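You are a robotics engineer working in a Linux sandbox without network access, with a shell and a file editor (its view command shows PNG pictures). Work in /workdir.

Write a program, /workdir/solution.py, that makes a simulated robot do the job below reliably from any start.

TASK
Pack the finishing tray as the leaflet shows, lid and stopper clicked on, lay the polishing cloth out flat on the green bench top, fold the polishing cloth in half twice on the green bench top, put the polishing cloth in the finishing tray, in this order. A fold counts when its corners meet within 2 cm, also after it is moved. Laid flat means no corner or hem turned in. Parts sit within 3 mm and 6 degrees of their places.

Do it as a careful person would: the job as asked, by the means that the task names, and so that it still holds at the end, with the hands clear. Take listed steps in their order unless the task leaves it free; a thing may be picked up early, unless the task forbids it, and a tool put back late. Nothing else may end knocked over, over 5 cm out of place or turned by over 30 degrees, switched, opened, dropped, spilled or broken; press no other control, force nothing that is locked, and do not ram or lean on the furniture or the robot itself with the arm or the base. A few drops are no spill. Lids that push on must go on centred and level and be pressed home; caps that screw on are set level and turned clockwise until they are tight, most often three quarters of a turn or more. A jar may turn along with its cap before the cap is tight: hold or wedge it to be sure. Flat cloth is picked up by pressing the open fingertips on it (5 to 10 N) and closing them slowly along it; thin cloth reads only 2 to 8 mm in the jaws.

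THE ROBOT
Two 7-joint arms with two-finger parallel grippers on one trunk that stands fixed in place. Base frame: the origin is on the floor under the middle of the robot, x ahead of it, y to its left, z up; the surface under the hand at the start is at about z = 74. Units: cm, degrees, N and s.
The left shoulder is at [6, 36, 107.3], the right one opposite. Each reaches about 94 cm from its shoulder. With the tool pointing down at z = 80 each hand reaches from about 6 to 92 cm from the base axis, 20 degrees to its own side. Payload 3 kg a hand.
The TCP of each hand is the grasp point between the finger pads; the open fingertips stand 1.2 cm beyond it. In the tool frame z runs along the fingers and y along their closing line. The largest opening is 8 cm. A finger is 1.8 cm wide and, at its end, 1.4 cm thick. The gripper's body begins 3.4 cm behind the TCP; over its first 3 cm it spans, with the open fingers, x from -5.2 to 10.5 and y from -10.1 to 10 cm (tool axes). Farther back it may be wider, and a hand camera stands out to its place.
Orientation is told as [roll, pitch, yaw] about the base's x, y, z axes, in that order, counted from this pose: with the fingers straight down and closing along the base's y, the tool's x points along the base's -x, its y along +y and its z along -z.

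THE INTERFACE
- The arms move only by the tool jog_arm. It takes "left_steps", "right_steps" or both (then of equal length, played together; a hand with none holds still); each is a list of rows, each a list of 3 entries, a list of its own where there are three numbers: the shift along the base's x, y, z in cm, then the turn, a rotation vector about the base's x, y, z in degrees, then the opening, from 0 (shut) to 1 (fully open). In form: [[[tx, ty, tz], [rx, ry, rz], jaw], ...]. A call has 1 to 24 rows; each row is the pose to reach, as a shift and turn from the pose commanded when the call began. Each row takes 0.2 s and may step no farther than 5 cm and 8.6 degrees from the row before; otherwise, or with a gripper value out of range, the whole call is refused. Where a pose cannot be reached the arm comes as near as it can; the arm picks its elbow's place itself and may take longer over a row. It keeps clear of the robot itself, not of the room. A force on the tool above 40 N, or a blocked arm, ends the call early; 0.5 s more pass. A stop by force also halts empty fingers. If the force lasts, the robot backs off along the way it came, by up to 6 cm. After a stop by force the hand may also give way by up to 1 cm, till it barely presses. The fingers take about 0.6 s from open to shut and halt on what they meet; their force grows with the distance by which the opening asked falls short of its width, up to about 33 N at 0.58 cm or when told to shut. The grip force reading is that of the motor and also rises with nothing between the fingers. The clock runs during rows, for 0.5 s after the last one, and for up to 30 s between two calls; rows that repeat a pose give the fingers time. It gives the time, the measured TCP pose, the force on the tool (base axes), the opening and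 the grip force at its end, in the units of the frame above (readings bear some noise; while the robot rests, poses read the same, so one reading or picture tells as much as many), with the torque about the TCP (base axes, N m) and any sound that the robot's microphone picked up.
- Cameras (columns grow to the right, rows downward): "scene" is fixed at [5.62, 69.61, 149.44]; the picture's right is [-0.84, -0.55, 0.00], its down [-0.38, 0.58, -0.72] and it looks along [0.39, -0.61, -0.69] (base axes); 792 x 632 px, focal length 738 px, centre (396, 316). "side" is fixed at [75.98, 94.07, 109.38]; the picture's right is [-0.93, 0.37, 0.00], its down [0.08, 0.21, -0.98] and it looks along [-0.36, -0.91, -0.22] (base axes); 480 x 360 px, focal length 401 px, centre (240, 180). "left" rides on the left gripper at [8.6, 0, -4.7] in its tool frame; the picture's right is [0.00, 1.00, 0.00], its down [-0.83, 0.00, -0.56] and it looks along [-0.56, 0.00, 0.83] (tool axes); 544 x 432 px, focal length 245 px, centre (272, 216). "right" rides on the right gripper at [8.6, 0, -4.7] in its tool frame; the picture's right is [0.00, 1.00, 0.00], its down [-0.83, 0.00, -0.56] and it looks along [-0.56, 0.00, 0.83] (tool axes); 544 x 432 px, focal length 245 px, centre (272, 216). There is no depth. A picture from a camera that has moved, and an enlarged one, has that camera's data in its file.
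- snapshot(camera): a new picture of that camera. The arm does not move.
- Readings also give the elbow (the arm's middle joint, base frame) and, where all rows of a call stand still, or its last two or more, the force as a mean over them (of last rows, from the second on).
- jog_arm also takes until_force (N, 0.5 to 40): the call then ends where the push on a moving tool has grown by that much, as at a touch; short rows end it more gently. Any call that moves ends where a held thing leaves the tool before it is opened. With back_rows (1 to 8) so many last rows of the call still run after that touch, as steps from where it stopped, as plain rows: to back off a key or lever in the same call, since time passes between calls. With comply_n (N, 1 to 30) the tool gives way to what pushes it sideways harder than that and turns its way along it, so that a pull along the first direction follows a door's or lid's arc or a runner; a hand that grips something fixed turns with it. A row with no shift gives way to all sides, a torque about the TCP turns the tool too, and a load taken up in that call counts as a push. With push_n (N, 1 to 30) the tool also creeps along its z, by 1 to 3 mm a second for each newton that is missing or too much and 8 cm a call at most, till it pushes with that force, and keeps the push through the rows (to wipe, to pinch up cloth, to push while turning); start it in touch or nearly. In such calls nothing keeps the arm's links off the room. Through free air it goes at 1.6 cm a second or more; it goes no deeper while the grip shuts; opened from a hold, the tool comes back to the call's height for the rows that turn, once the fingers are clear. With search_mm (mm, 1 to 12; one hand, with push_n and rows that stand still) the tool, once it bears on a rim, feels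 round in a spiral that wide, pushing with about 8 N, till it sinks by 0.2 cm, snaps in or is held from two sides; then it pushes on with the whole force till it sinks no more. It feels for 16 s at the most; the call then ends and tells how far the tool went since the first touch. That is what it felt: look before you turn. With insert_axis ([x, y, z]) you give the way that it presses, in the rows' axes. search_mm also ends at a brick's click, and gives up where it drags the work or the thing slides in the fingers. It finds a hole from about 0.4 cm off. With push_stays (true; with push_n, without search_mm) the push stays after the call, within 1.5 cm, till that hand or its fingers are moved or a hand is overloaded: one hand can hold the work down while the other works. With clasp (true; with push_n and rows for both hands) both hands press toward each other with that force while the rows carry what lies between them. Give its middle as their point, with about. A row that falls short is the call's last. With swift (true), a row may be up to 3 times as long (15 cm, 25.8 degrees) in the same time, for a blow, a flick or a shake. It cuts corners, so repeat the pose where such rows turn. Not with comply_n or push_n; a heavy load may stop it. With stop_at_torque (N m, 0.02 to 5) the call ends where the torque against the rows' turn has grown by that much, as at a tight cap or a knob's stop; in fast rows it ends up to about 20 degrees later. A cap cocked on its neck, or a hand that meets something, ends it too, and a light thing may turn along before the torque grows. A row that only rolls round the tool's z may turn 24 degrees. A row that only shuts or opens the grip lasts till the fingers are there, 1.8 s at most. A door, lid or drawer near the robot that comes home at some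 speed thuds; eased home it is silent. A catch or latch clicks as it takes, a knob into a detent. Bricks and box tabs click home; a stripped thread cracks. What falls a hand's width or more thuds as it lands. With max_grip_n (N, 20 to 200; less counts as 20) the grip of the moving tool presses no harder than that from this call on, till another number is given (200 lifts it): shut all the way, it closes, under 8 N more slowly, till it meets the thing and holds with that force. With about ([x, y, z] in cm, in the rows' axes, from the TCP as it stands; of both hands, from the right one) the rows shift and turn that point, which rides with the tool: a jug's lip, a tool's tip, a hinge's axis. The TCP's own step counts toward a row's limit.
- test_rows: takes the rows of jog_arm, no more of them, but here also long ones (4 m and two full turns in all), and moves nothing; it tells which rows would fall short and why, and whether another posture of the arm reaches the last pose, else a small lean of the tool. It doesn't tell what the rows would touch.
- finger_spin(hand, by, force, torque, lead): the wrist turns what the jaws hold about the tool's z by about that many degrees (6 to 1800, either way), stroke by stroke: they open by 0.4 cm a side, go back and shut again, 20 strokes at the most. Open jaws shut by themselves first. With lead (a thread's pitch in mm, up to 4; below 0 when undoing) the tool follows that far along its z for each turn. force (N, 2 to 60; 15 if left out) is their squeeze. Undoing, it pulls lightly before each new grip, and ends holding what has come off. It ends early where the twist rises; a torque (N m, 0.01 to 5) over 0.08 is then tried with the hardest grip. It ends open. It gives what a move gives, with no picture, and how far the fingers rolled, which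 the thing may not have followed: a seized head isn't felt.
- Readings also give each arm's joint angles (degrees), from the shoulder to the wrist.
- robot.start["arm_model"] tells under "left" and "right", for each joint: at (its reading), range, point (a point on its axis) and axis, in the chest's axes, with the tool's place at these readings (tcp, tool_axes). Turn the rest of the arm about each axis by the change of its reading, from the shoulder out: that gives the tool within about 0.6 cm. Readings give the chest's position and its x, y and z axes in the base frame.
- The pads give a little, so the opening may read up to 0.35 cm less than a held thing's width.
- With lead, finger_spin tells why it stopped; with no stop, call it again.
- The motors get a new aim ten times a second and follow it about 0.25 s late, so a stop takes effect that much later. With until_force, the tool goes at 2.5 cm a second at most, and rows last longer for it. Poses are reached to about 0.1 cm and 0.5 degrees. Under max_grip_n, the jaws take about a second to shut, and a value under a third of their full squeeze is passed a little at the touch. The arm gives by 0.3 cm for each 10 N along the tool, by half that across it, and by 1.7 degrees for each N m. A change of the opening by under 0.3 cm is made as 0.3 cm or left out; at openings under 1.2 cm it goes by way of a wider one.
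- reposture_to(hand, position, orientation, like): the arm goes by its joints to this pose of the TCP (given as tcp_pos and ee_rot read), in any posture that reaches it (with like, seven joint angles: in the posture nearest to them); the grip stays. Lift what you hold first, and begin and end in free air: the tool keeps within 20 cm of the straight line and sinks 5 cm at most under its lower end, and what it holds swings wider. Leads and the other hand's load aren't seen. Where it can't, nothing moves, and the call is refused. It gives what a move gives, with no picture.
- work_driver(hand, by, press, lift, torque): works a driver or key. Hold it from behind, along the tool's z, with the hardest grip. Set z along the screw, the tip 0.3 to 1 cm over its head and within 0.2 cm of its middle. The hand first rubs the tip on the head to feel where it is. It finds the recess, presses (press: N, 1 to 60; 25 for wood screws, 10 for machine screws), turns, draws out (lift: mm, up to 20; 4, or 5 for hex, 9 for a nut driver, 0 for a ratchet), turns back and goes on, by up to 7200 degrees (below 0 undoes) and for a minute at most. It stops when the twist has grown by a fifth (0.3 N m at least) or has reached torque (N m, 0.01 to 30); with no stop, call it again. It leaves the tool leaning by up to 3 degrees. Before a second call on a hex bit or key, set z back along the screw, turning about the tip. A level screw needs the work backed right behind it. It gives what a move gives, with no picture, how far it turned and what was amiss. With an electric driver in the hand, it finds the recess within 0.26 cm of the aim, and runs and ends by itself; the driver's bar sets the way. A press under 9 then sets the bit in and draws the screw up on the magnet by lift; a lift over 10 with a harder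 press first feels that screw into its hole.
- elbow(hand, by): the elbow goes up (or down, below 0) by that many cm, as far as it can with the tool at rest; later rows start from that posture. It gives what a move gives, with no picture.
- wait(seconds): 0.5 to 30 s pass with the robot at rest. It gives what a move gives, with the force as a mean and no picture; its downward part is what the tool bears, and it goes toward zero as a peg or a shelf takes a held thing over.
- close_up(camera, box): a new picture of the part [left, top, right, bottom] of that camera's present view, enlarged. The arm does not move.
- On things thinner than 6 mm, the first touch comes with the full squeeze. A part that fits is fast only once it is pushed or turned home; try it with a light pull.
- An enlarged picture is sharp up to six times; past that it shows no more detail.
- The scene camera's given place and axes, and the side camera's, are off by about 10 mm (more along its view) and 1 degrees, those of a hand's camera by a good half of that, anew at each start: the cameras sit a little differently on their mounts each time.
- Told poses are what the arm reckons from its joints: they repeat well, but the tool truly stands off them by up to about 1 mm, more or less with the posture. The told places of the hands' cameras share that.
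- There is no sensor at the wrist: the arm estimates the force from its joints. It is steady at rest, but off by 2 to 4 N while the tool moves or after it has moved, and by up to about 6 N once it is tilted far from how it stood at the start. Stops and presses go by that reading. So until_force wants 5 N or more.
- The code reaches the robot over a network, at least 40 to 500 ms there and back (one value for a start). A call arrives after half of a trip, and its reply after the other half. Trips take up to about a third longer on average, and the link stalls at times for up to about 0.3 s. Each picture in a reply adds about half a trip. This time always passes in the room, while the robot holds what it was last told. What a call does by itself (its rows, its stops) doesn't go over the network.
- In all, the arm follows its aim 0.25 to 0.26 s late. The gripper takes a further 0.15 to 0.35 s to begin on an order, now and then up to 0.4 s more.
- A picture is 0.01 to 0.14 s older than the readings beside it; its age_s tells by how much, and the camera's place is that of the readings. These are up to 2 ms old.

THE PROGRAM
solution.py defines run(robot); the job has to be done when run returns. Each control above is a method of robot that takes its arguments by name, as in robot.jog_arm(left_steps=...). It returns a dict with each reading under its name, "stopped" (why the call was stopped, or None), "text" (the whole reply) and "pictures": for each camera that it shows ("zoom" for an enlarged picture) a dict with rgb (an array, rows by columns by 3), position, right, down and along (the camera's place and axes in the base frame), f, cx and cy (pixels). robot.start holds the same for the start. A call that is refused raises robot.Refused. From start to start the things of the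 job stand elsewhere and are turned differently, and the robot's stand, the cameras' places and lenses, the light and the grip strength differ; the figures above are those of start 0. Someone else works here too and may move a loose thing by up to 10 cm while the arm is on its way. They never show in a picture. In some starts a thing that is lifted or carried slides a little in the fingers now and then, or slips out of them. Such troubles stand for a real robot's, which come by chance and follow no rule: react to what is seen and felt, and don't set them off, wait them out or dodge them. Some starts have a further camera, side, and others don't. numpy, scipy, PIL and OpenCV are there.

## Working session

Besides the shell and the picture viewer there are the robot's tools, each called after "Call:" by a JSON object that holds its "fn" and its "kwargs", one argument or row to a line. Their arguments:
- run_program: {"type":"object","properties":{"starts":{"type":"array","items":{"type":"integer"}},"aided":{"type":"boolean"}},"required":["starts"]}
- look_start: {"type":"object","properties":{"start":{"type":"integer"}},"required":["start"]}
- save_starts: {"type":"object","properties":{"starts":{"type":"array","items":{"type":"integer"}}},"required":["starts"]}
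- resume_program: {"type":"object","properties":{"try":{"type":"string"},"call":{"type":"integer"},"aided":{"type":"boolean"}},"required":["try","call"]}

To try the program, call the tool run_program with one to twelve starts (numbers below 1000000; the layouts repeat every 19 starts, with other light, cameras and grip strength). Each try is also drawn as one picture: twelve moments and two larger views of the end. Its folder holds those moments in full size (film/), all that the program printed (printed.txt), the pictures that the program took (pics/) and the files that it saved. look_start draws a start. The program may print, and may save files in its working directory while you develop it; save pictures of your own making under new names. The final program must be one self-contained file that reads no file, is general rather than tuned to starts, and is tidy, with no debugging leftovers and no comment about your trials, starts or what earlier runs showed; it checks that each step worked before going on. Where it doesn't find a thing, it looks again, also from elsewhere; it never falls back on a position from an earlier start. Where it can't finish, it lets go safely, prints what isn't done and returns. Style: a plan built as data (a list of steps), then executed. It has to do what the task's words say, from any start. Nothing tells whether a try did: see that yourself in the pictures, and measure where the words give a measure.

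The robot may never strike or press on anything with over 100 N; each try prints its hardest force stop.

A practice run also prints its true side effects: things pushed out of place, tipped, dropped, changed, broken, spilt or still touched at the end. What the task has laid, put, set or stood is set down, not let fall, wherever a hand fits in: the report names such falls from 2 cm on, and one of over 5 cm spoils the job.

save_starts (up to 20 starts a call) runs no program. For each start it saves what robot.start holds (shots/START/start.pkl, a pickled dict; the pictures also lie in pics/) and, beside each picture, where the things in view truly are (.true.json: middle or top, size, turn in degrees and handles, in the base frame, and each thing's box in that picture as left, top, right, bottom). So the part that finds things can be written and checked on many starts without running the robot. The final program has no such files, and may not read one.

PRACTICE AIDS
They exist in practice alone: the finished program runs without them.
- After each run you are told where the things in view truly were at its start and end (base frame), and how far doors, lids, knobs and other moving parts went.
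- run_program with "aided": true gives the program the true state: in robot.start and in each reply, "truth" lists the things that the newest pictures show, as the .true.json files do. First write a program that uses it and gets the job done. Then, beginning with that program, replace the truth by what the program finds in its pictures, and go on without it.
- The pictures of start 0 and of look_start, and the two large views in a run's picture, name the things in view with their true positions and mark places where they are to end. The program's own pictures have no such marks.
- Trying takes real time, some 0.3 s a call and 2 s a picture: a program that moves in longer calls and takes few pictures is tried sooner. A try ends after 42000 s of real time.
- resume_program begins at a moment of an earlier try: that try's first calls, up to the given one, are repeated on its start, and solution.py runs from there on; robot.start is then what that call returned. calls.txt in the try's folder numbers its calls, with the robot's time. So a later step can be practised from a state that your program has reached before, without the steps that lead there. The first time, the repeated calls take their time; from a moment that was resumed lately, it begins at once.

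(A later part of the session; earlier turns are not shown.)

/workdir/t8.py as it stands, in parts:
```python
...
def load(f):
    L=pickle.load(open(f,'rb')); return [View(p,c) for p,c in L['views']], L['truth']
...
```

View /workdir/v/a.png

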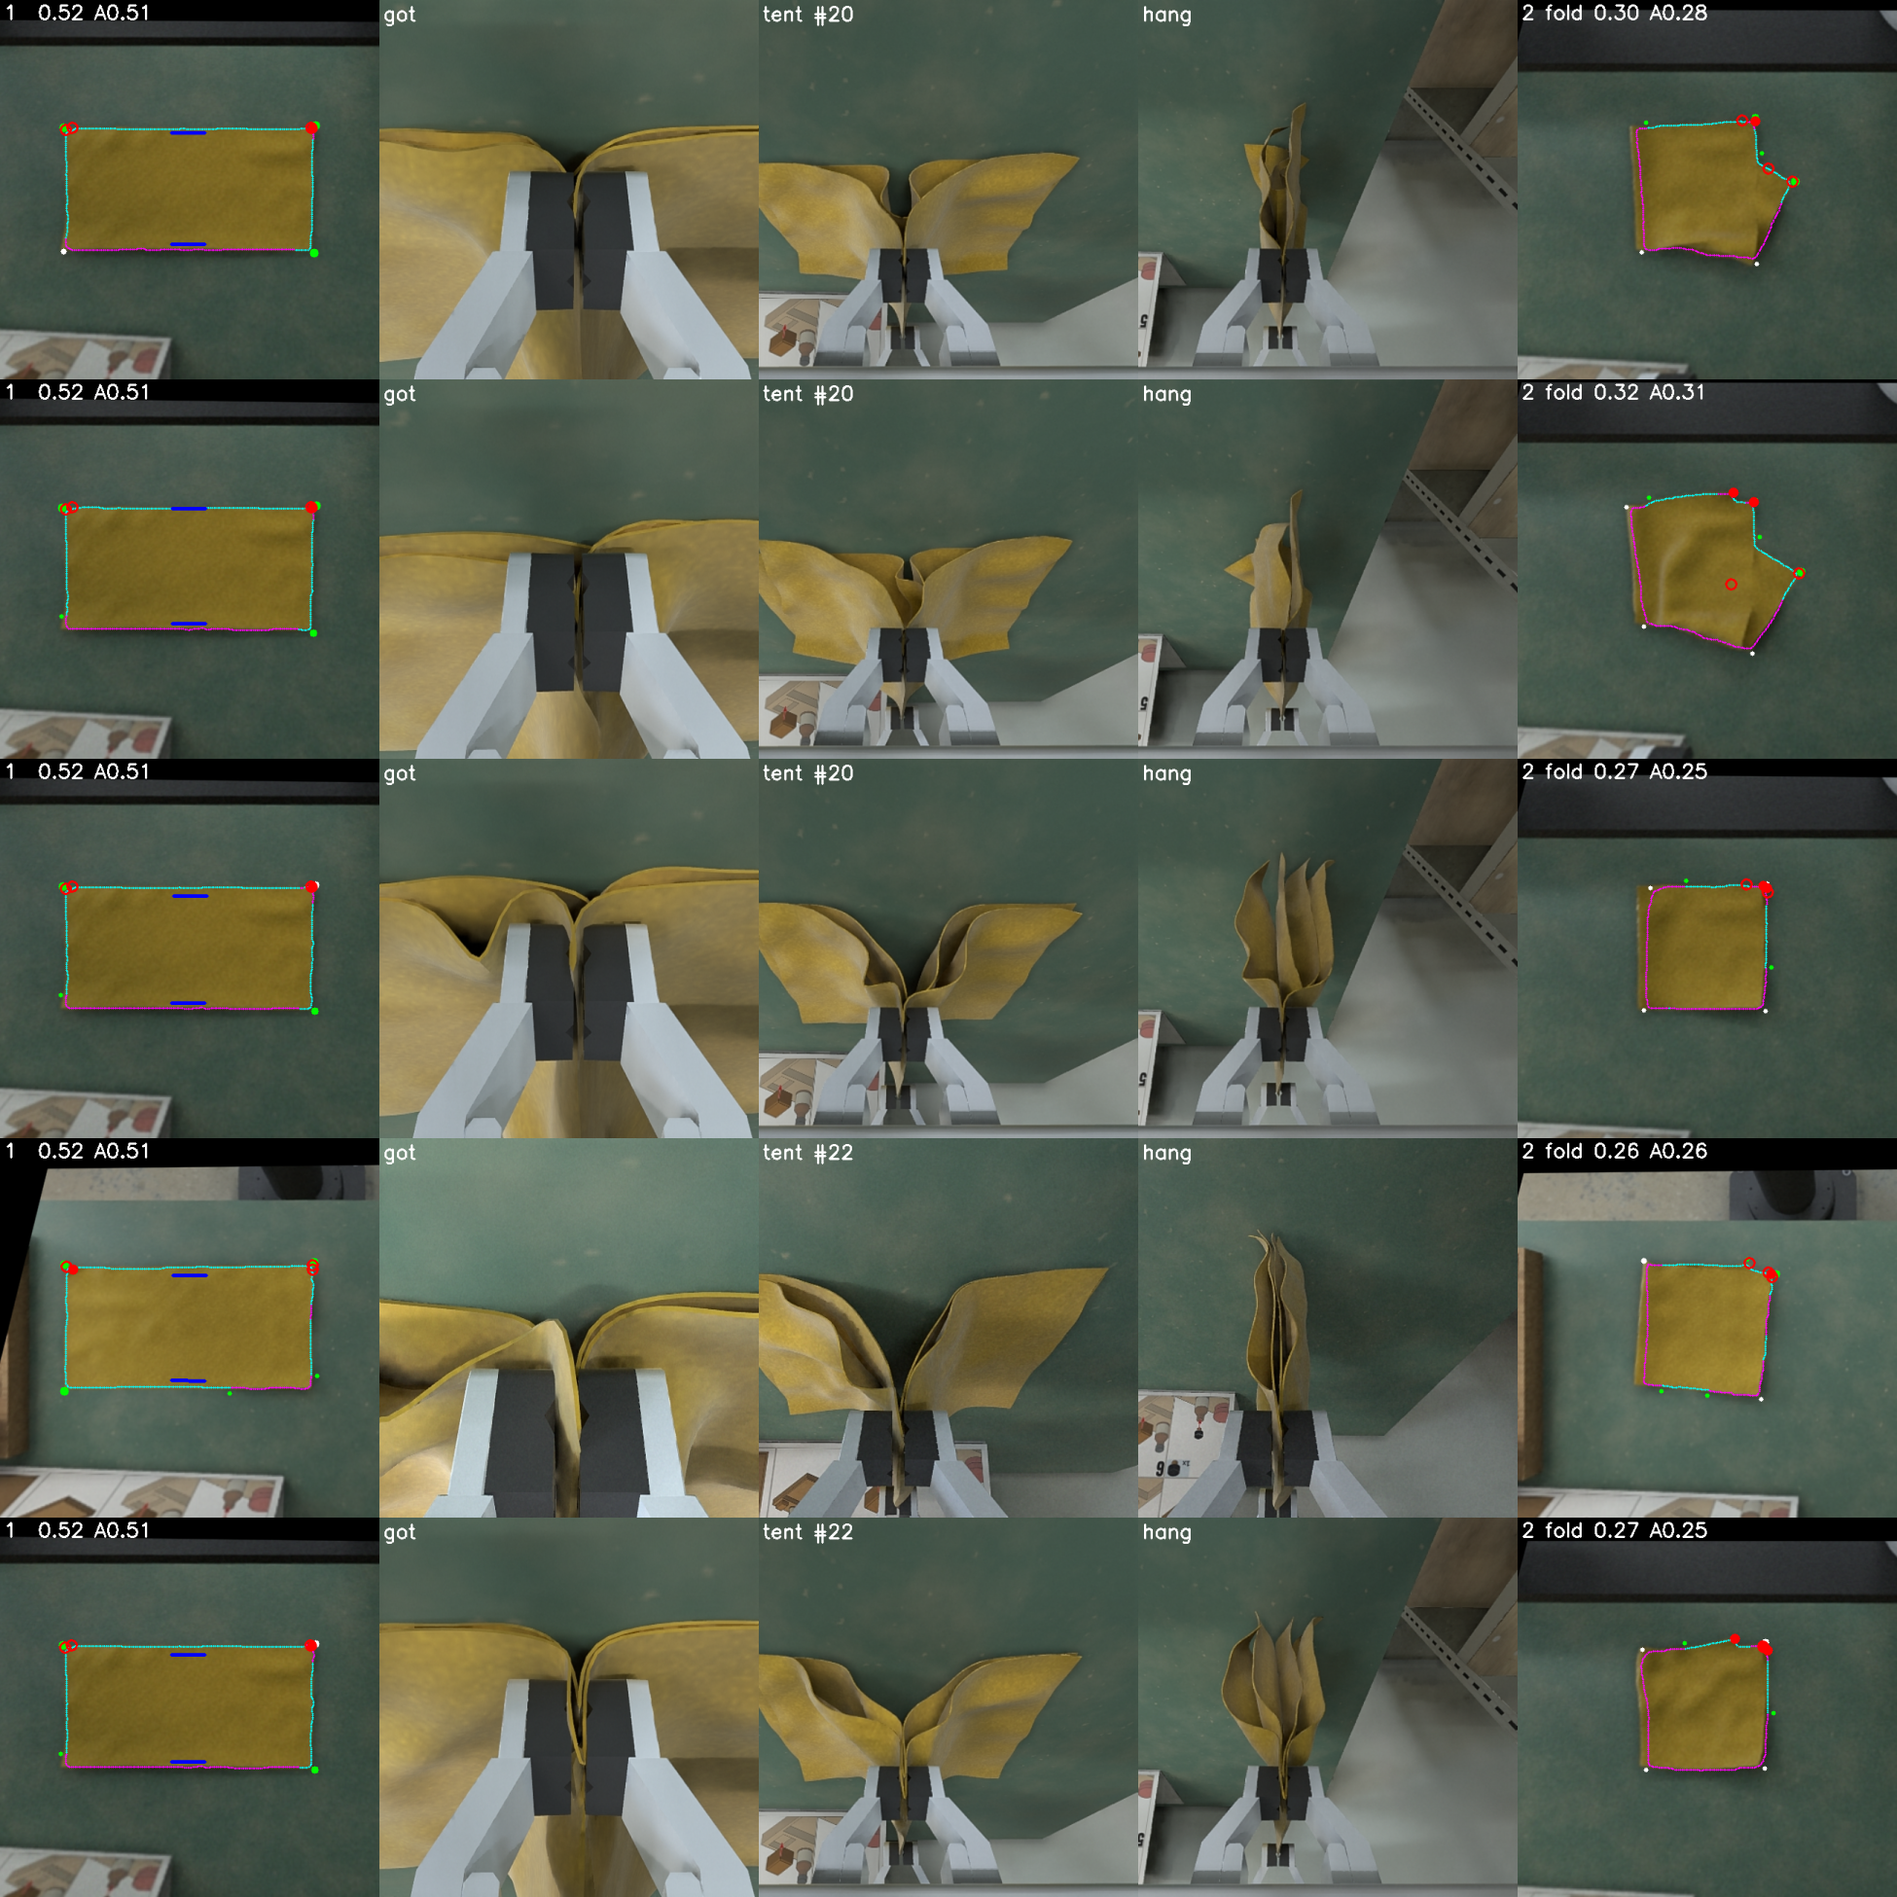

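```bash
cd /workdir && cat exp/common.py; ls runs/161_start3 | head -20; head -c 1500 runs/161_start3/calls.txt; python3 - <<'E'
import pickle
s=pickle.load(open('/workdir/shots/0/start.pkl','rb'))
m=s['arm_model']
for h in ('left','right'):
    print(h, m[h].keys() if isinstance(m[h],dict) else type(m[h]))
    for j in m[h]['joints']: print(j)
E
```

```text
import pickle, time, os, traceback
np.set_printoptions(precision=2, suppress=True, linewidth=200)
def truth(rig, name):
    for t in getattr(rig, "last_truth", [])[::-1]:
        if t["name"] == name and "centre" in t: return {k: v for k, v in t.items() if k not in ("name", "box", "size", "corners")}
_call = Rig.call
def _logged(self, name, **a):
    t0 = time.time()
    r = _call(self, name, **a)
    self.n = getattr(self, "n", 0) + 1
    if "truth" in r:
        old = getattr(self, "last_truth", list(self.robot.start.get("truth", [])))
        self.last_truth = list({(t["name"], "top" in t): t for t in old + r["truth"]}.values())
    if name not in ("snapshot", "close_up", "test_rows"):
        hs = [h for h in HANDS if h + "_steps" in a or a.get("hand") == h] or HANDS
        extra = {k[:25]: v for k, v in r.items() if not k.startswith(("left", "right", "chest", "stop")) and k not in ("text", "truth", "pictures", "time_s")}
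        log("#%d %s t=%.0f (%.0fs)" % (self.n, name.replace("jog_arm", ""), r.get("time_s", 0), time.time() - t0),
              *["%s %s %s w%.2f F%s e%.0f" % (h[0], r[h + "_tcp_pos"], [round(v) for v in r[h + "_ee_rot"]], r[h + "_grip_width"], r[h + "_wrist_force"], lean(self, h)) for h in hs],
              (r["stopped"] or "").replace("the force on the tool changed by as much as", "TOUCH")[:75], extra or "")
        if "until_force" in a and not r["stopped"] and "short" in r["text"]: log("TEXT", r["text"][:400].replace("\n", " "))
    return r
Rig.call = _logged
def lean(rig, h):
    wrist = rig.pos(h) - 20.7 * rig.axes(h)[:, 2] - SHOULDER[h]
    return SIDE[h] * (np.array(rig.state[h + "_elbow"]) - SHOULDER[h])[:2] @ across(unit(wrist[:2]))
def dump(name, obj):
    pickle.dump(obj, open(name + ".pkl", "wb"))
def raw(view):
    return dict(rgb=view.rgb, f=view.f, cx=view.centre[0] + .5, cy=view.centre[1] + .5, position=view.told_pos,
                right=view.told_axes[:, 0], down=view.told_axes[:, 1], along=view.told_axes[:, 2])
_logf = open("log.txt", "a")
def log(*a):
    print(*a, file=_logf, flush=True)
def save_site(site):
    rig = site.rig
    dump("site", dict(corr=rig.correction, gain=rig.gain, bench=site.bench, leaflet=site.leaflet, tray=(site.tray.foot, site.tray.yaw), n=rig.n, lens=rig.lens, side="side" in rig.robot.start["pictures"]))
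def resume(robot, folder, packed=PARTS):
    S = pickle.load(open("/workdir/runs/%s/site.pkl" % folder, "rb"))
    r = robot.wait(seconds=0.5)
    L = {h: (v["f"], v["centre"]) if isinstance(v, dict) else v for h, v in S["lens"].items()}
    r["pictures"] = {h: dict(f=L[h][0], cx=L[h][1][0], cy=L[h][1][1]) for h in HANDS}
    if S.get("side", True): r["pictures"]["side"] = None
    robot.start = r
    rig = Rig(robot); rig.last_truth = r.get("truth", []); rig.n = 1
    for h in HANDS:
        if rig.width(h) < 1.5: rig.jaw[h] = 0.0
    rig.correction, rig.gain = S["corr"], S["gain"]
    site = Workplace(rig); site.bench, site.leaflet, site.tray = S["bench"], S["leaflet"], Place(*S["tray"])
    pk = Packer(site); pk.packed = list(packed)
    for p in packed: site.places[p] = pk.home(p)
    dump("site", S)
    return rig, site, pk
def shot(rig, im):
    rig.shots = getattr(rig, "shots", 0) + 1
    cv2.imwrite("shot_%02d.png" % rig.shots, im[:, :, ::-1])
def picture(view, o, t, tag):
    g = Grid(o.centre - 26, o.centre + 26, 0.1); im = view.sample(view.rgb, g.points(74.1)).copy()
    P = lambda p: tuple(int(v) for v in g.cells(p)[::-1])
    for p, r in zip(o.edge, o.raised): cv2.circle(im, P(p), 1, (0, 255, 255) if r < LOW else (255, 0, 255), -1)
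    for an in o.anchors(): cv2.circle(im, P(an.point - 0.8 * an.inward), int(3 + 4 * an.corner), (0, 255, 0) if an.hem > .5 else (255, 255, 255), -1)
    if t:
        for k, p in enumerate(t["own_corners"]):
            cv2.circle(im, P(np.array(p)), 7, (255, 0, 0), 2 if p[2] < 74.4 else -1)
        tag += " %.2f" % t["lies_open"]
    cv2.putText(im, tag + " A%.2f" % o.openness, (5, 26), 0, 0.9, (255, 255, 255), 2)
    return im
def draw(rig, view, o, tag):
    shot(rig, picture(view, o, truth(rig, "polishing cloth"), tag)); rig.marked = rig.shots
def cloth_line(rig, tag):
    t = truth(rig, "polishing cloth")
    if t is None: return log("CLOTH #%d" % rig.n, tag)
    C = np.array(t["own_corners"]); D = sorted(np.linalg.norm(a - b) for i, a in enumerate(C) for b in C[:i])
    log("CLOTH #%d" % rig.n, tag, " ".join("%.1f,%.1f,%.1f" % (c[0], c[1], c[2] - 74) for c in C), "| pairs %.1f %.1f" % tuple(D[:2]) if D[-1] > 15 else "| spread %.1f" % D[-1], "top %.1f open %.2f" % (t["top_z"] - 74, t["lies_open"]))
_tag = [""]
def tag(t): _tag[0] = t; log("move", t)
def note(rig, views, o):
    tag = _tag[0]; _tag[0] = ""
    rig.looks = getattr(rig, "looks", 0) + 1
    q = o.quad(); cloth_line(rig, "look%d %s A%.2f slack %.1f ext %s" % (rig.looks, tag, o.openness, o.slack(), extent(o.edge).round(1)))
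    dump("look_%02d" % rig.looks, dict(views=[(raw(v), rig.correction[h]) for v, h in zip(views, HANDS * 2)], truth=truth(rig, "polishing cloth"), tag=tag))
    draw(rig, views[0], o, "%d %s" % (rig.looks, tag)); rig.last_o = o
def mark(rig, poses):
    poses = {h: (p.position, p.axes) for h, p in poses.items()}
    log("poses", [(h, np.round(p, 1), round(yaw_of(h, a)), np.round(a[:, 2], 2)) for h, (p, a) in poses.items()])
    if not hasattr(rig, "last_o"): return
    f = "shot_%02d.png" % rig.marked; im = cv2.imread(f); g = Grid(rig.last_o.centre - 26, rig.last_o.centre + 26, 0.1)
    for p, a in poses.values():
        ends = [tuple(int(v) for v in g.cells(p + s * 2.3 * a[:, 1])[::-1]) for s in (1, -1)]
        cv2.line(im, *ends, (255, 0, 0), 4)
    cv2.imwrite(f, im)
def variant():
    f = "/workdir/variant.txt"; k = int(open(f).read()); open(f, "w").write(str(k + 1)); return k
def keep(rig, view, point, tag=""):
    g = Grid(point[:2] - 20.8, point[:2] + 20.8, 0.08); im = view.sample(view.rgb, g.points(point[2]))[:521, :521].copy(); t = truth(rig, "polishing cloth")
    for k, p in enumerate(t["own_corners"] if t else []):
        q = g.cells(np.array(p)); cv2.circle(im, (int(q[1]), int(q[0])), 6, (255, 0, 0), 2)
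    cloth_line(rig, tag); rig.trays = getattr(rig, "trays", 0) + 1
    dump("tray_%02d" % rig.trays, dict(view=(raw(view), rig.correction["right"]), truth=t))
    cv2.putText(im, tag, (5, 28), 0, 0.9, (255, 255, 255), 2)
    shot(rig, im)
def rel(rig, tag, cam=None, picture=False):
    if not getattr(rig, "last_truth", None): return
    if tag in ("hang", "swept"):
        im = cv2.resize(rig.look("right").rgb[:, 56:488], (521, 521)); cv2.putText(im, tag, (5, 28), 0, 0.9, (255, 255, 255), 2); shot(rig, im)
    else: rig.look(cam or ("side" if "side" in rig.robot.start["pictures"] else "scene"))
    cloth_line(rig, tag)
def in_hand(pk, tag):
    rig = pk.rig; h = pk.grasp.hand
    if not getattr(rig, "last_truth", None): return
    t = truth(rig, pk.part.name)
    mid = pk.offset + pk.attitude[:, 2] * pk.part.height / 2
    log("inhand", tag, pk.part.name, ((np.array(t["centre"]) - rig.pos(h)) @ rig.axes(h) - mid).round(2), "tilt", t["tilt"], "w", rig.width(h))
def pack_all(site, pk, parts=PARTS):
    for part in parts:
        for _ in range(4):
            try:
                pk.pack(part); break
            except Trouble as e:
                print(e); log("TROUBLE", e)
                try: pk.put_aside()
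                except Trouble as e2: log("TROUBLE2", e2)
        else: return False
    return True
def zoom(rig, point, tag, cam="scene", half=18):
    v = rig.look(cam); c = v.project(point); r = half * v.f / np.linalg.norm(v.pos - point)
    box = [int(x) for x in (c[0] - r, c[1] - r * .8, c[0] + r, c[1] + r * .8)]
    im = rig.call("close_up", camera=cam, box=box)["pictures"]["zoom"]["rgb"]
    im = cv2.resize(im, (521, 521), interpolation=cv2.INTER_AREA); cv2.putText(im, tag, (5, 28), 0, 0.9, (255, 255, 255), 2); shot(rig, im)
calls.txt
door.pkl
film
film.png
log.txt
look_01.pkl
look_02.pkl
pics
printed.txt
shot_01.png
shot_02.png
shot_03.png
shot_04.png
shot_05.png
site.pkl
solution.py
1 2.1 s jog_arm
2 2.4 s snapshot
3 2.8 s snapshot
4 5.3 s jog_arm
5 5.6 s snapshot
6 6.0 s snapshot
7 20.5 s jog_arm
8 20.8 s snapshot
9 21.2 s snapshot
10 23.4 s jog_arm
11 23.7 s snapshot
12 24.2 s snapshot
13 27.1 s jog_arm
14 27.4 s snapshot
15 27.9 s snapshot
16 31.7 s jog_arm
17 32.1 s snapshot
18 32.5 s snapshot
19 35.7 s jog_arm
20 36.0 s snapshot
21 36.5 s snapshot
22 39.5 s jog_arm
23 39.8 s snapshot
24 40.2 s snapshot
25 43.2 s jog_arm
26 46.3 s jog_arm
27 48.1 s jog_arm
28 48.4 s snapshot
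29 48.9 s snapshot
30 51.0 s jog_arm
31 51.4 s snapshot
32 51.8 s snapshot
33 70.7 s jog_arm
34 73.3 s jog_arm
35 73.6 s snapshot
36 80.0 s jog_arm
37 80.3 s snapshot
38 81.2 s close_up
39 85.0 s jog_arm
40 85.3 s close_up
41 87.8 s jog_arm
42 88.1 s close_up
43 90.5 s jog_arm
44 92.8 s jog_arm
45 93.2 s snapshot
46 97.0 s jog_arm
47 100.2 s jog_arm
48 100.7 s snapshot
49 102.0 s jog_arm
50 104.8 s jog_arm
51 106.2 s jog_arm
52 108.1 s jog_arm
53 109.8 s jog_arm
54 110.1 s snapshot
55 111.0 s close_up
56 113.8 s jog_arm
57 114.1 s snapshot
58 120.6 s jog_arm
59 120.9 s snapshot
60 121.8 s close_up
61 126.7 s jog_arm
62 127.0 s close_up
63 129.0 s jog_arm
64 129.4 s close_up
65 131.3 s jog_arm
66 133.7 s jog_arm
67 133.9 s snapshot
68 138.9 s jog_arm
69 142.9 s jog_arm
70 143.3 s snapshot
71 144.6 s jog_arm
72 145.6 s jog_arm
73 146.6 s jog_arm
74 148.6 s jog_arm
75 150.0 s jog_arm
76 151.9 s jog_arm
77 153.8 s jog_arm
78 156.3 s jog_arm
79 158.8 s jog_arm
80 159.8 s jog_arm
81 16left dict_keys(['at', 'range', 'point', 'axis', 'slides', 'tcp', 'tool_axes'])Traceback (most recent call last):
  File "<stdin>", line 6, in <module>
KeyError: 'joints'
```

```bash
cd /workdir && python3 - <<'E'
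import pickle,numpy as np
s=pickle.load(open('/workdir/shots/0/start.pkl','rb'))
m=s['arm_model']
for h in ('left','right'):
    for k,v in m[h].items(): print(h,k,np.round(v,2).tolist())
print([k for k in s.keys()])
E
grep -n "reposture" -r src src_old1 exp | head; sed -n 1,60p runs/159_start3/log.txt | cut -c1-260; cat src/e_bench.py
```

```text
left at [4.95, -24.94, 6.75, 142.18, 3.19, 62.67, 9.63]
left range [[-164.0, 164.0], [-99.0, 99.0], [-164.0, 164.0], [6.0, 174.0], [-164.0, 164.0], [-33.0, 179.0], [-209.0, 119.0]]
left point [[6.0, 36.0, 0.0], [6.0, 36.0, 0.0], [-7.28, 37.15, 28.65], [0.04, 35.54, 32.11], [37.32, 28.77, 21.78], [37.32, 28.77, 21.78], [46.0, 27.3, 11.08]]
left axis [[0.0, 0.0, -1.0], [0.09, 1.0, 0.0], [0.42, -0.04, -0.91], [0.19, 0.98, 0.05], [-0.88, 0.15, 0.46], [0.17, 0.99, 0.0], [0.0, -0.0, 1.0]]
src/e_bench.py:143:            rig.call("reposture_to", hand=hand, position=above.tolist(), orientation=orientation.tolist())
src_old1/e_bench.py:110:            rig.call("reposture_to", hand=hand, position=above.tolist(), orientation=orientation.tolist())
#2  t=1061 (2s) l [57.42, 18.03, 111.53] [0, 21, 0] w7.95 F[-0.3, -1.7, 2.6] e-5 r [57.28, -17.95, 111.58] [0, 21, 0] w8.00 F[-1.9, -1.4, 0.4] e3  
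#5  t=1064 (1s) l [42.03, 17.93, 112.5] [0, -2, 0] w7.95 F[-0.8, -0.4, -1.5] e10 r [42.04, -18.05, 112.56] [0, -2, 0] w8.00 F[-0.7, -0.2, 0.8] e-11  
CLOTH #7 look1  A0.51 slack 8.6 ext [16.9 34. ] 41.5,12.5,0.2 42.1,-20.4,1.2 41.7,-21.3,0.1 42.1,12.5,0.1 | pairs 0.6 1.5 top 1.2 open 0.52
poses [('left', array([57.4, -4.8, 75.5]), -181, array([-0.21,  0.  , -0.98])), ('right', array([42.9, -4.5, 75.5]), -1, array([ 0.21, -0.  , -0.98]))]
#8  t=1070 (3s) l [49.62, 7.52, 105.36] [-1, -8, -113] w4.55 F[-0.8, -2.1, -0.5] e10 r [40.64, -13.27, 105.37] [0, -8, -1] w4.60 F[-1.0, -1.4, -0.2] e-12  
#9  t=1075 (2s) l [57.2, -4.85, 85.1] [0, -12, 178] w4.55 F[0.9, -3.1, 1.6] e20 r [42.84, -4.47, 85.06] [0, -12, -1] w4.60 F[-0.7, -0.6, 0.3] e-8  
#10 elbow t=1077 (1s) r [42.84, -4.46, 85.06] [0, -12, -1] w4.60 F[-0.8, -1.2, -0.3] e-6  
#11  t=1079 (1s) l [57.37, -4.64, 77.11] [0, -12, 179] w4.55 F[0.3, -1.2, 1.2] e20 r [42.87, -4.49, 76.9] [0, -12, -2] w4.60 F[-1.5, -0.8, -0.1] e-7  
#12  t=1081 (1s) l [57.4, -4.54, 76.78] [0, -12, 179] w4.55 F[0.7, -2.2, 0.6] e20  
TEXT time_s: 1080.8 left_tcp_pos: [57.4, -4.54, 76.78] left_ee_rot: [0.1, -12.1, 179.0] left_wrist_force: [0.7, -2.2, 0.6] left_torque: [0.27, 0.02, 0.02] left_grip_width: 4.55 left_grasp_force: 0.0 left_joint angles: [163.7, -99.1, -93.7, 85.9, -87.5, 90.0, -
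#13 elbow t=1082 (1s) l [57.43, -4.46, 76.74] [0, -12, 180] w4.55 F[1.0, -1.7, 1.3] e20  
#14  t=1084 (1s) l [57.34, -4.44, 76.11] [0, -12, 179] w4.55 F[1.0, -1.7, 0.4] e20  
TEXT time_s: 1083.5 left_tcp_pos: [57.34, -4.44, 76.11] left_ee_rot: [0.0, -12.1, 179.0] left_wrist_force: [1.0, -1.7, 0.4] left_torque: [0.19, 0.2, -0.04] left_grip_width: 4.55 left_grasp_force: 0.1 left_joint angles: [163.6, -98.4, -95.1, 86.0, -86.7, 88.7, 
#15 elbow t=1085 (1s) l [57.34, -4.44, 76.12] [0, -12, 179] w4.55 F[0.9, -1.8, 0.4] e20  
#16  t=1086 (1s) l [57.4, -4.54, 75.91] [0, -12, 179] w4.55 F[-0.9, -2.3, 1.0] e20  
TEXT time_s: 1085.9 left_tcp_pos: [57.4, -4.54, 75.91] left_ee_rot: [0.0, -12.1, 179.0] left_wrist_force: [-0.9, -2.3, 1.0] left_torque: [0.08, -0.01, 0.02] left_grip_width: 4.55 left_grasp_force: 0.1 left_joint angles: [163.9, -98.5, -95.3, 85.6, -86.8, 88.5,
#17  t=1088 (4s) r [42.98, -4.36, 75.65] [0, -12, -1] w4.60 F[-1.0, -1.8, 0.6] e-7 stopped in row 5 (right hand): TOUCH was asked; the commanded pose now lies 
touch True
#18  t=1090 (4s) r [42.96, -4.37, 75.61] [0, -12, -1] w4.60 F[-0.7, -1.9, 5.5] e-7  
#19  t=1091 (3s) l [57.26, -4.47, 75.54] [0, -12, 179] w4.55 F[0.5, -2.2, 0.0] e20  
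#20  t=1093 (3s) l [57.25, -4.47, 75.56] [0, -12, 179] w0.00 F[0.5, -2.3, -0.3] e20  
#21  t=1100 (23s) r [43.01, -4.31, 75.62] [0, -12, -1] w0.20 F[-2.4, -0.4, 10.0] e-7  
#22  t=1102 (3s) r [42.83, -4.62, 75.94] [0, -12, -1] w0.19 F[-0.4, -0.2, -0.5] e-7  
STAGE got        dy [ 14.5 -14.  -15.   14.6] dx [-0.8  0.7  0.2 -0.1] z [0.1 1.2 0.2 0.1] spread 29.6
pinched 0.0 0.19
#25  t=1105 (6s) l [57.78, -4.69, 81.56] [0, -12, 179] w0.00 F[0.9, -1.6, 0.5] e20 r [42.51, -4.5, 82.44] [0, -12, -1] w0.19 F[-0.4, -1.3, -0.1] e-7  
STAGE tent #25   dy [ 10.7 -10.2 -15.2  14.8] dx [-2.2 -0.2  1.4  1.1] z [0.1 1.  0.3 0.1] spread 30.0
#28  t=1108 (4s) l [57.4, -4.76, 87.53] [0, -12, 179] w0.00 F[0.7, -3.0, 0.8] e20 r [42.93, -4.48, 87.47] [0, -12, -1] w0.19 F[-0.8, -1.0, -0.8] e-6  
#29  t=1111 (7s) l [56.13, 16.76, 91.67] [0, -12, 180] w0.00 F[0.5, -3.4, -0.1] e27 r [40.87, 16.81, 91.81] [0, -12, 0] w0.19 F[-1.1, -1.2, -0.6] e-8  
#30 wait t=1113 (3s) l [56.14, 16.78, 91.67] [0, -12, 180] w0.00 F[0.1, -2.8, 0.5] e27 r [40.86, 16.8, 91.82] [0, -12, 0] w0.19 F[-1.5, -1.3, -1.0] e-8  
STAGE hang       dy [  9.    3.4 -18.2   5.7] dx [-2.   4.4 -3.2  1. ] z [3.3 2.4 0.1 0.1] spread 27.4
#32  t=1117 (11s) l [56.2, -5.67, 83.69] [0, -12, -180] w0.00 F[-0.6, -1.6, 0.9] e21 r [40.93, -6.04, 82.96] [0, -12, 0] w0.19 F[-1.3, -0.5, -0.3] e-7  
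STAGE  now       dy [ -3.5   1.8 -11.3  13.1] dx [-4.2  3.7 -1.9  2.5] z [0.1 3.2 0.1 0.1] spread 24.8
#34  t=1120 (4s) l [56.2, -5.65, 83.71] [0, -12, -180] w0.20 F[-0.1, -1.1, 0.8] e21 r [40.86, -8.28, 80.73] [0, -12, 0] w0.19 F[-0.2, -0.1, 0.9] e-7  
#35  t=1121 (1s) l [56.25, -5.54, 83.7] [0, -12, -179] w3.30 F[2.0, -1.7, -0.4] e21 r [40.88, -9.15, 81.35] [0, -12, 0] w3.29 F[0.4, -1.1, -1.0] e-6  
move fold
#36  t=1123 (1s) l [56.38, -5.42, 93.84] [0, -12, -179] w3.30 F[0.2, -2.7, 0.5] e20 r [40.84, -9.14, 95.11] [0, -12, 0] w3.29 F[-1.2, -1.0, -1.6] e10  
#37  t=1124 (1s) l [56.35, 2.68, 93.83] [0, -12, -180] w3.30 F[1.3, -1.3, -0.3] e23 r [40.85, -17.41, 95.09] [0, -12, 0] w3.29 F[0.0, -1.3, -0.1] e16  
#38  t=1130 (3s) l [54.83, 12.78, 111.58] [0, 21, 0] w7.97 F[1.3, -1.8, 1.6] e16 r [54.89, -23.12, 111.49] [0, 21, 0] w8.00 F[-0.8, -0.3, -0.3] e14  
#41  t=1132 (1s) l [39.35, 12.86, 112.54] [0, -2, 0] w7.97 F[1.6, -0.6, -1.1] e20 r [39.31, -23.18, 112.6] [0, -2, 0] w8.00 F[-0.7, -0.9, 0.0] e21  
CLOTH #43 look2 fold A0.28 slack 13.4 ext [15.9 27. ] 31.9,0.0,0.0 40.0,4.1,2.8 34.2,-7.8,0.1 39.5,16.6,0.1 | pairs 8.1 9.5 top 4.4 open 0.31
STAGE END #43    dy [ -3.2   0.9 -11.   13.4] dx [-4.5  3.6 -2.2  3.1] z [0.  2.8 0.1 0.1] spread 25.0
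#45  t=1138 (2s) l [38.01, 58.02, 116.05] [0, 0, 0] w7.97 F[-0.2, -0.4, 0.1] e30  


# ---------------------------------------------------------------- the workplace

LEAFLET_RISE = np.array([13.4, 0.0, 26.5])
HEAP_HEIGHT = 7.5


def clearance(points, position, axes, opening):
    """The gap between the hand, with its fingers this far apart, and the points."""
    local = (points - position) @ axes
    local[:, 1] = np.abs(local[:, 1])
    half = opening / 2
    boxes = (((-1.0, half, -1.0), (1.0, half + 1.5, TIP)), ((-1.1, half, -3.4), (1.1, half + 2.7, -1.0)),
             ((-3.6, 0, -11.0), (3.6, 10.3, -3.4)), ((-5.4, 0, -10.0), (10.8, 3.0, -3.4)),
             ((-6.5, 0, -28.0), (6.5, 6.5, -9.0)))
    return min(np.linalg.norm(np.maximum(0, np.maximum(low - local, local - high)), axis=1).min()
               for low, high in map(np.array, boxes))


def hand_points(position, axes):
    """Points on the hand and wrist, for the other hand to keep clear of."""
    body = [[x, y, z] for x in (-3.6, 3.6) for y in np.linspace(-10.3, 10.3, 7) for z in (-3.4, -7, -11)]
    camera = [[x, y, z] for x in (-5.4, 7, 10.8) for y in (-3, 3) for z in (-3.4, -10)]
    wrist = [ring(6.5, z)[::6] for z in (-12, -20, -28)]
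    return position + np.vstack([body, camera, *wrist]) @ axes.T


def arm_line(hand, position, axes):
    """Points along the middle of the wrist and the forearm, with the elbow up."""
    wrist = position - 20.7 * axes[:, 2]
    back = SHOULDER[hand] - wrist
    joint = wrist + 8.8 * unit(back - (back @ axes[:, 2]) * axes[:, 2])
    elbow = (joint + SHOULDER[hand]) / 2 + UP * np.sqrt(max(36 ** 2 - stretch(hand, position, axes) ** 2 / 4, 0))
    bends = (position - 10 * axes[:, 2], wrist - 5 * axes[:, 2], joint, elbow)
    return np.vstack([np.linspace(a, b, 10) for a, b in zip(bends, bends[1:])])


def arms_apart(left, right):
    """Whether the two hands can take these poses at once."""
    gaps = np.linalg.norm(arm_line("left", *left)[:, None] - arm_line("right", *right), axis=-1)
    return gaps.min() > 14.5 and clearance(hand_points(*left), *right, FULL_OPEN / 2) > 1.8


def body_points(part, place):
    """Points on the part's surface, to keep clear of."""
    if part.round:
        layers = [ring(1.2 if part is BOTTLE and z > 6.5 else part.radius, z)[::2]
                  for z in np.arange(part.height, 0, -0.7)]
    else:
        layers = [[[x, y, z] for x in np.linspace(-2, 2, 5) for y in np.linspace(-2.8, 2.8, 7)]
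                  for z in np.arange(part.height, 0, -0.9)]
    return place.foot + np.concatenate(layers) @ place.axes.T


def eye_pose(point, yaw, pitch):
    """The tool pose that puts the hand's camera at this point."""
    axes = tool(yaw, pitch)
    return np.asarray(point, float) - axes @ CAMERA_IN_TOOL, axes


class Workplace:
    """What is known of the bench and the things on it, and moves that keep clear of them."""

    def __init__(self, rig):
        self.rig = rig
        self.grid = Grid((10, -80), (105, 68), 0.25)
        self.bench = self.leaflet = self.tray = None
        self.places = {}
        self.heap = np.zeros((0, 3))

    def backdrop(self):
        """Points on the leaflet, on the one that stands in line with it on the next bench, and on the wall behind them."""
        border = np.array([self.leaflet[:, 0].min() - 3, self.bench[0][1]])
        slope = np.linspace(0, 1, 22)[:, None] * LEAFLET_RISE
        feet = np.vstack([np.linspace(*self.leaflet, 30), np.linspace(border, border - [0, 30], 12)])
        faces = [at(foot, BENCH_Z) + slope for foot in feet]
        flanks = [at(foot, BENCH_Z) + slope * [1, 1, share] for foot in (*self.leaflet, border) for share in np.arange(0, 1, 0.15)]
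        wall = [[self.bench[1][0], y, z] for y in np.arange(-80, 70, 4.0) for z in np.arange(75, 135, 4.0)]
        return np.vstack([*faces, *flanks, wall])

    def clutter(self, but=None, give=0.0):
        """Points on the tray's rim, the heaped cloth (pressed down by as much as it may give) and the parts."""
        rim = np.array([[x, y, TRAY_HEIGHT] for x in np.linspace(-15, 15, 31) for y in np.linspace(-11.5, 11.5, 24)
                        if x > 6.9 or x < -14 or abs(y) > 10.6])
        parts = [body_points(part, place) for part, place in self.places.items() if part is not but]
        return np.vstack([self.tray.foot + rim @ self.tray.axes.T, self.heap - UP * give, *parts])

    def obstacles(self, but=None, give=0.0):
        return np.vstack([self.backdrop(), self.clutter(but, give)])

    def tray_local(self, xy):
        return (np.asarray(xy, float)[..., :2] - self.tray.foot[:2]) @ self.tray.axes[:2, :2]

    def in_bay(self, xy, margin=0.0):
        return np.all(np.abs(self.tray_local(xy) - CLOTH_BAY) < BAY_SIDE / 2 - margin, -1)

    def on_tray(self, xy, margin=0.0):
        return np.all(np.abs(self.tray_local(xy)) < np.array(TRAY_SIZE) / 2 + margin, -1)

    def ground(self, xy):
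        """The points of the bench, the tray's bay or its pocketed shelf on which things would rest here."""
        xy = np.asarray(xy, float)[..., :2]
        shelf = self.tray_local(xy)[..., 0] > CLOTH_BAY[0] + BAY_SIDE / 2
        z = BENCH_Z + self.on_tray(xy) * np.where(shelf, TRAY_HEIGHT, BAY_FLOOR)
        return np.concatenate([xy, z[..., None]], -1)

    def open_bench(self, xy, margin=0.0):
        """Whether these points are on the green top, off the tray and not under the leaflet."""
        xy = np.asarray(xy, float)[..., :2]
        inside = np.all((xy > self.bench[0] + margin) & (xy < self.bench[1] - margin), -1)
        face = np.interp(xy[..., 1], self.leaflet[:, 1], self.leaflet[:, 0])
        behind = ((xy[..., 0] > face - margin) & (xy[..., 1] > self.leaflet[0, 1] - margin)
                  & (xy[..., 1] < self.leaflet[1, 1] + margin))
        return inside & ~self.on_tray(xy, margin) & ~behind

    def travel(self, hand, position, axes, jaw=None, height=None):
        """Go up, across and down, at a height that clears the leaflet."""
        rig = self.rig
        start, first = rig.pos(hand), rig.axes(hand)
        height = max(start[2], position[2]) if height is None else height
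        backdrop = self.backdrop()
        poses = [(start + share * (position - start), between(hand, first, axes, share))
                 for share in np.linspace(0.1, 0.9, 9)]
        while height < 112 and min(clearance(backdrop, at(p, height), a, FULL_OPEN) for p, a in poses) < 1.0:
            height += 2.0
        path = [(at(start, height), None, None)] if abs(height - start[2]) > 0.3 else []
        path += [(at(poses[4][0], height), poses[4][1], jaw), (at(position, height), axes, jaw)]
        if abs(height - position[2]) > 0.01:
            path.append((position, axes, jaw))
        if "force" in (rig.follow({hand: path})["stopped"] or ""):
            raise Trouble(f"the {hand} hand met something on its way")
        if np.linalg.norm(rig.pos(hand) - position) > 1.5:
            self.recover(hand, position, axes)

    def recover(self, hand, position, axes):
        """Reach a pose in free air by way of the joints after the straight way fell short."""
        rig = self.rig
        rig.move(hand, at(rig.pos(hand), max(rig.pos(hand)[2], 100.0)))
        above = at(position, max(position[2], 100.0))
        orientation = Rotation.from_matrix(axes @ TOOL_DOWN).as_euler("xyz", degrees=True)
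        try:
            rig.call("reposture_to", hand=hand, position=above.tolist(), orientation=orientation.tolist())
        except rig.robot.Refused as refusal:
            raise Trouble(f"the {hand} hand cannot reach {np.round(position)}") from refusal
        rig.move(hand, position, axes)
        if np.linalg.norm(rig.pos(hand) - position) > 1.5:
            raise Trouble(f"the {hand} hand cannot reach {np.round(position)}")

    def park(self, hand):
        """Put the hand up and out of the other one's way."""
        rest = np.array([38.0, 58.0 * SIDE[hand], 116.0])
        if np.linalg.norm(self.rig.pos(hand) - rest) > 2:
            self.travel(hand, rest, tool(), height=max(self.rig.pos(hand)[2], 102.0))

    def lift_hands(self, z=102.0):
        rig = self.rig
        if min(rig.pos(h)[2] for h in HANDS) < z - 1:
            rig.follow({h: [(at(rig.pos(h), max(rig.pos(h)[2], z)), None, None)] for h in HANDS})

    def views_from(self, poses):
        """Bring both open hands to these poses, high over the bench, and take their pictures."""
        rig = self.rig
        self.lift_hands()
        crowded = 20 - (rig.pos("left") - rig.pos("right"))[1]
        if crowded > 1:
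            rig.follow({h: [(rig.pos(h) + LEFTWARD * SIDE[h] * crowded / 2, None, None)] for h in HANDS})
        rig.follow({h: [((rig.pos(h) + position) / 2, between(h, rig.axes(h), axes, 0.5), 1.0), (position, axes, 1.0)]
                    for h, (position, axes) in poses.items()})
        for h, (position, axes) in poses.items():
            if np.linalg.norm(rig.pos(h) - position) > 6 or angle_between(rig.axes(h), axes) > 15:
                self.recover(h, position, axes)
        return [rig.look(h) for h in HANDS]

    def overview(self, apart=27.0, z=112.0):
        """Pictures of the whole bench from both hands."""
        return [view for x, pitch in ((52.0, -5.0), (46.0, 28.0)) for view in
                self.views_from({h: (np.array([x, apart * SIDE[h], z]), tool(0, pitch)) for h in HANDS})]

    def map_fixtures(self, views):
        bench = find_bench(views, self.grid)
        leaflet, tray = find_leaflet(views, self.grid, bench), find_tray(views, self.grid)
        if leaflet is None or tray is None:
            raise Trouble("the tray or the leaflet is not in sight")
        self.bench, self.leaflet, self.tray = bench, leaflet, tray

    def view_tray(self):
        """Measure the tray from straight above with the right hand; the picture."""
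        for _ in range(2):
            self.park("left")
            was = self.tray.foot
            self.travel("right", *eye_pose(was + UP * 36, 0, 21), jaw=1.0)
            view = self.rig.look("right")
            found = (refine(view, TRAY_OUTLINES, self.tray, 1.5, 2.0), find_tray([view], self.grid))
            self.tray = max(filter(None, found), key=lambda place: place.score)
            log("view_tray", self.tray.foot, "%.1f %.2f" % (self.tray.yaw, self.tray.score))
            if self.tray.score > 0.25 and np.linalg.norm(self.tray.foot - was) < 4:
                return view
            self.map_fixtures(self.overview())
        raise Trouble("the tray cannot be measured")

    def map_things(self, views, parts, ruled_out=()):
        """Note where these parts and the cloth lie, on the open bench or on the tray."""
        ground = self.ground(self.grid.points(BENCH_Z))
        allowed = self.open_bench(ground, 0.5)
        yellow = (vote(views, self.grid, "yellow", BENCH_Z + 2) > 0.4) & allowed
        cloth = largest(ndimage.binary_opening(yellow, np.ones((5, 5))))
        cells = self.grid.world(np.argwhere(cloth[::4, ::4]) * 4, BENCH_Z)
        depth = ndimage.distance_transform_edt(cloth)[::4, ::4][cloth[::4, ::4]] * self.grid.cell
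        tops = np.minimum(3.5 + 1.5 * depth, HEAP_HEIGHT)
        self.heap = np.vstack([cells + np.outer(tops * share, UP) for share in (0.3, 0.65, 1.0)])
        allowed &= ~ndimage.binary_erosion(cloth, iterations=8)
        allowed &= self.open_bench(ground, 3.0) | (ground[..., 0] < self.leaflet[:, 0].max() + 2)
        self.places = {part: place for part, place in self.places.items() if part not in parts}
        for part in sorted(parts, key=lambda part: part is TIN):
            cells = allowed | (self.on_tray(ground, -0.8) & (part is not BLOCK))
            taken = [(place.foot, other.radius + 1.0) for other, place in self.places.items()]
            for xy, radius in taken + [(xy, 2.5) for missed, xy in ruled_out if missed is part]:
                cells = cells & (np.linalg.norm(ground[..., :2] - xy[:2], axis=-1) > radius)
            place = spot(part, views, self.grid, ground, cells)
            if place is not None:
                self.places[part] = place

    def calibrate(self):
        """Find each hand camera's true seat from views of the bench's speckle."""
        rig = self.rig
        x = float(np.clip(self.leaflet[:, 0].min() - 20, 40, 50))
        low = self.tray.foot[1] + 16
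        centres = {"left": np.array([x, low + 44]), "right": np.array([x, low])}
        views = {h: [] for h in HANDS}
        for shift, z, yaw, pitch in (((2, 0), 104, 0, 25), ((2, -8), 87, 0, 0), ((2, 8), 87, 0, 0),
                                     ((0, 6), 89, -75, 10), ((2, 0), 88, 0, 30), ((0, -6), 89, 75, 10)):
            rig.follow({h: [(at(centres[h] + shift, z), tool(yaw, pitch), 1.0)] for h in HANDS})
            for h in HANDS:
                views[h].append(rig.look(h))
        rig.follow({h: [(at(centres[h], 100), tool(), 1.0)] for h in HANDS})
        for h in HANDS:
            correction, misfit, _ = fit_mount(views[h], centres[h])
            if misfit > 0.1 or np.abs(correction).max() > 3.0:
                raise Trouble(f"the {h} camera's views of the bench do not agree")
            rig.correction[h] = correction

    def survey(self):
        rig = self.rig
        rig.gain = {}
        views = self.overview()
        rig.gain = {h: white_balance(views[k::2]) for k, h in enumerate(HANDS)}
        for view, hand in zip(views, HANDS * 2):
            view.rgb = np.clip(view.rgb * rig.gain[hand], 0, 255).astype(np.uint8)
        self.map_fixtures(views)
        self.calibrate()
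        views = self.overview()
        self.map_fixtures(views)
        self.map_things(views, PARTS)Traceback (most recent call last):
  File "<stdin>", line 5, in <module>
    return _wrapfunc(a, 'round', decimals=decimals, out=out)
    return _wrapit(obj, method, *args, **kwds)
    result = getattr(arr, method)(*args, **kwds)
numpy._core._exceptions._UFuncOutputCastingError: Cannot cast ufunc 'multiply' output from dtype('float64') to dtype('bool') with casting rule 'same_kind'
```

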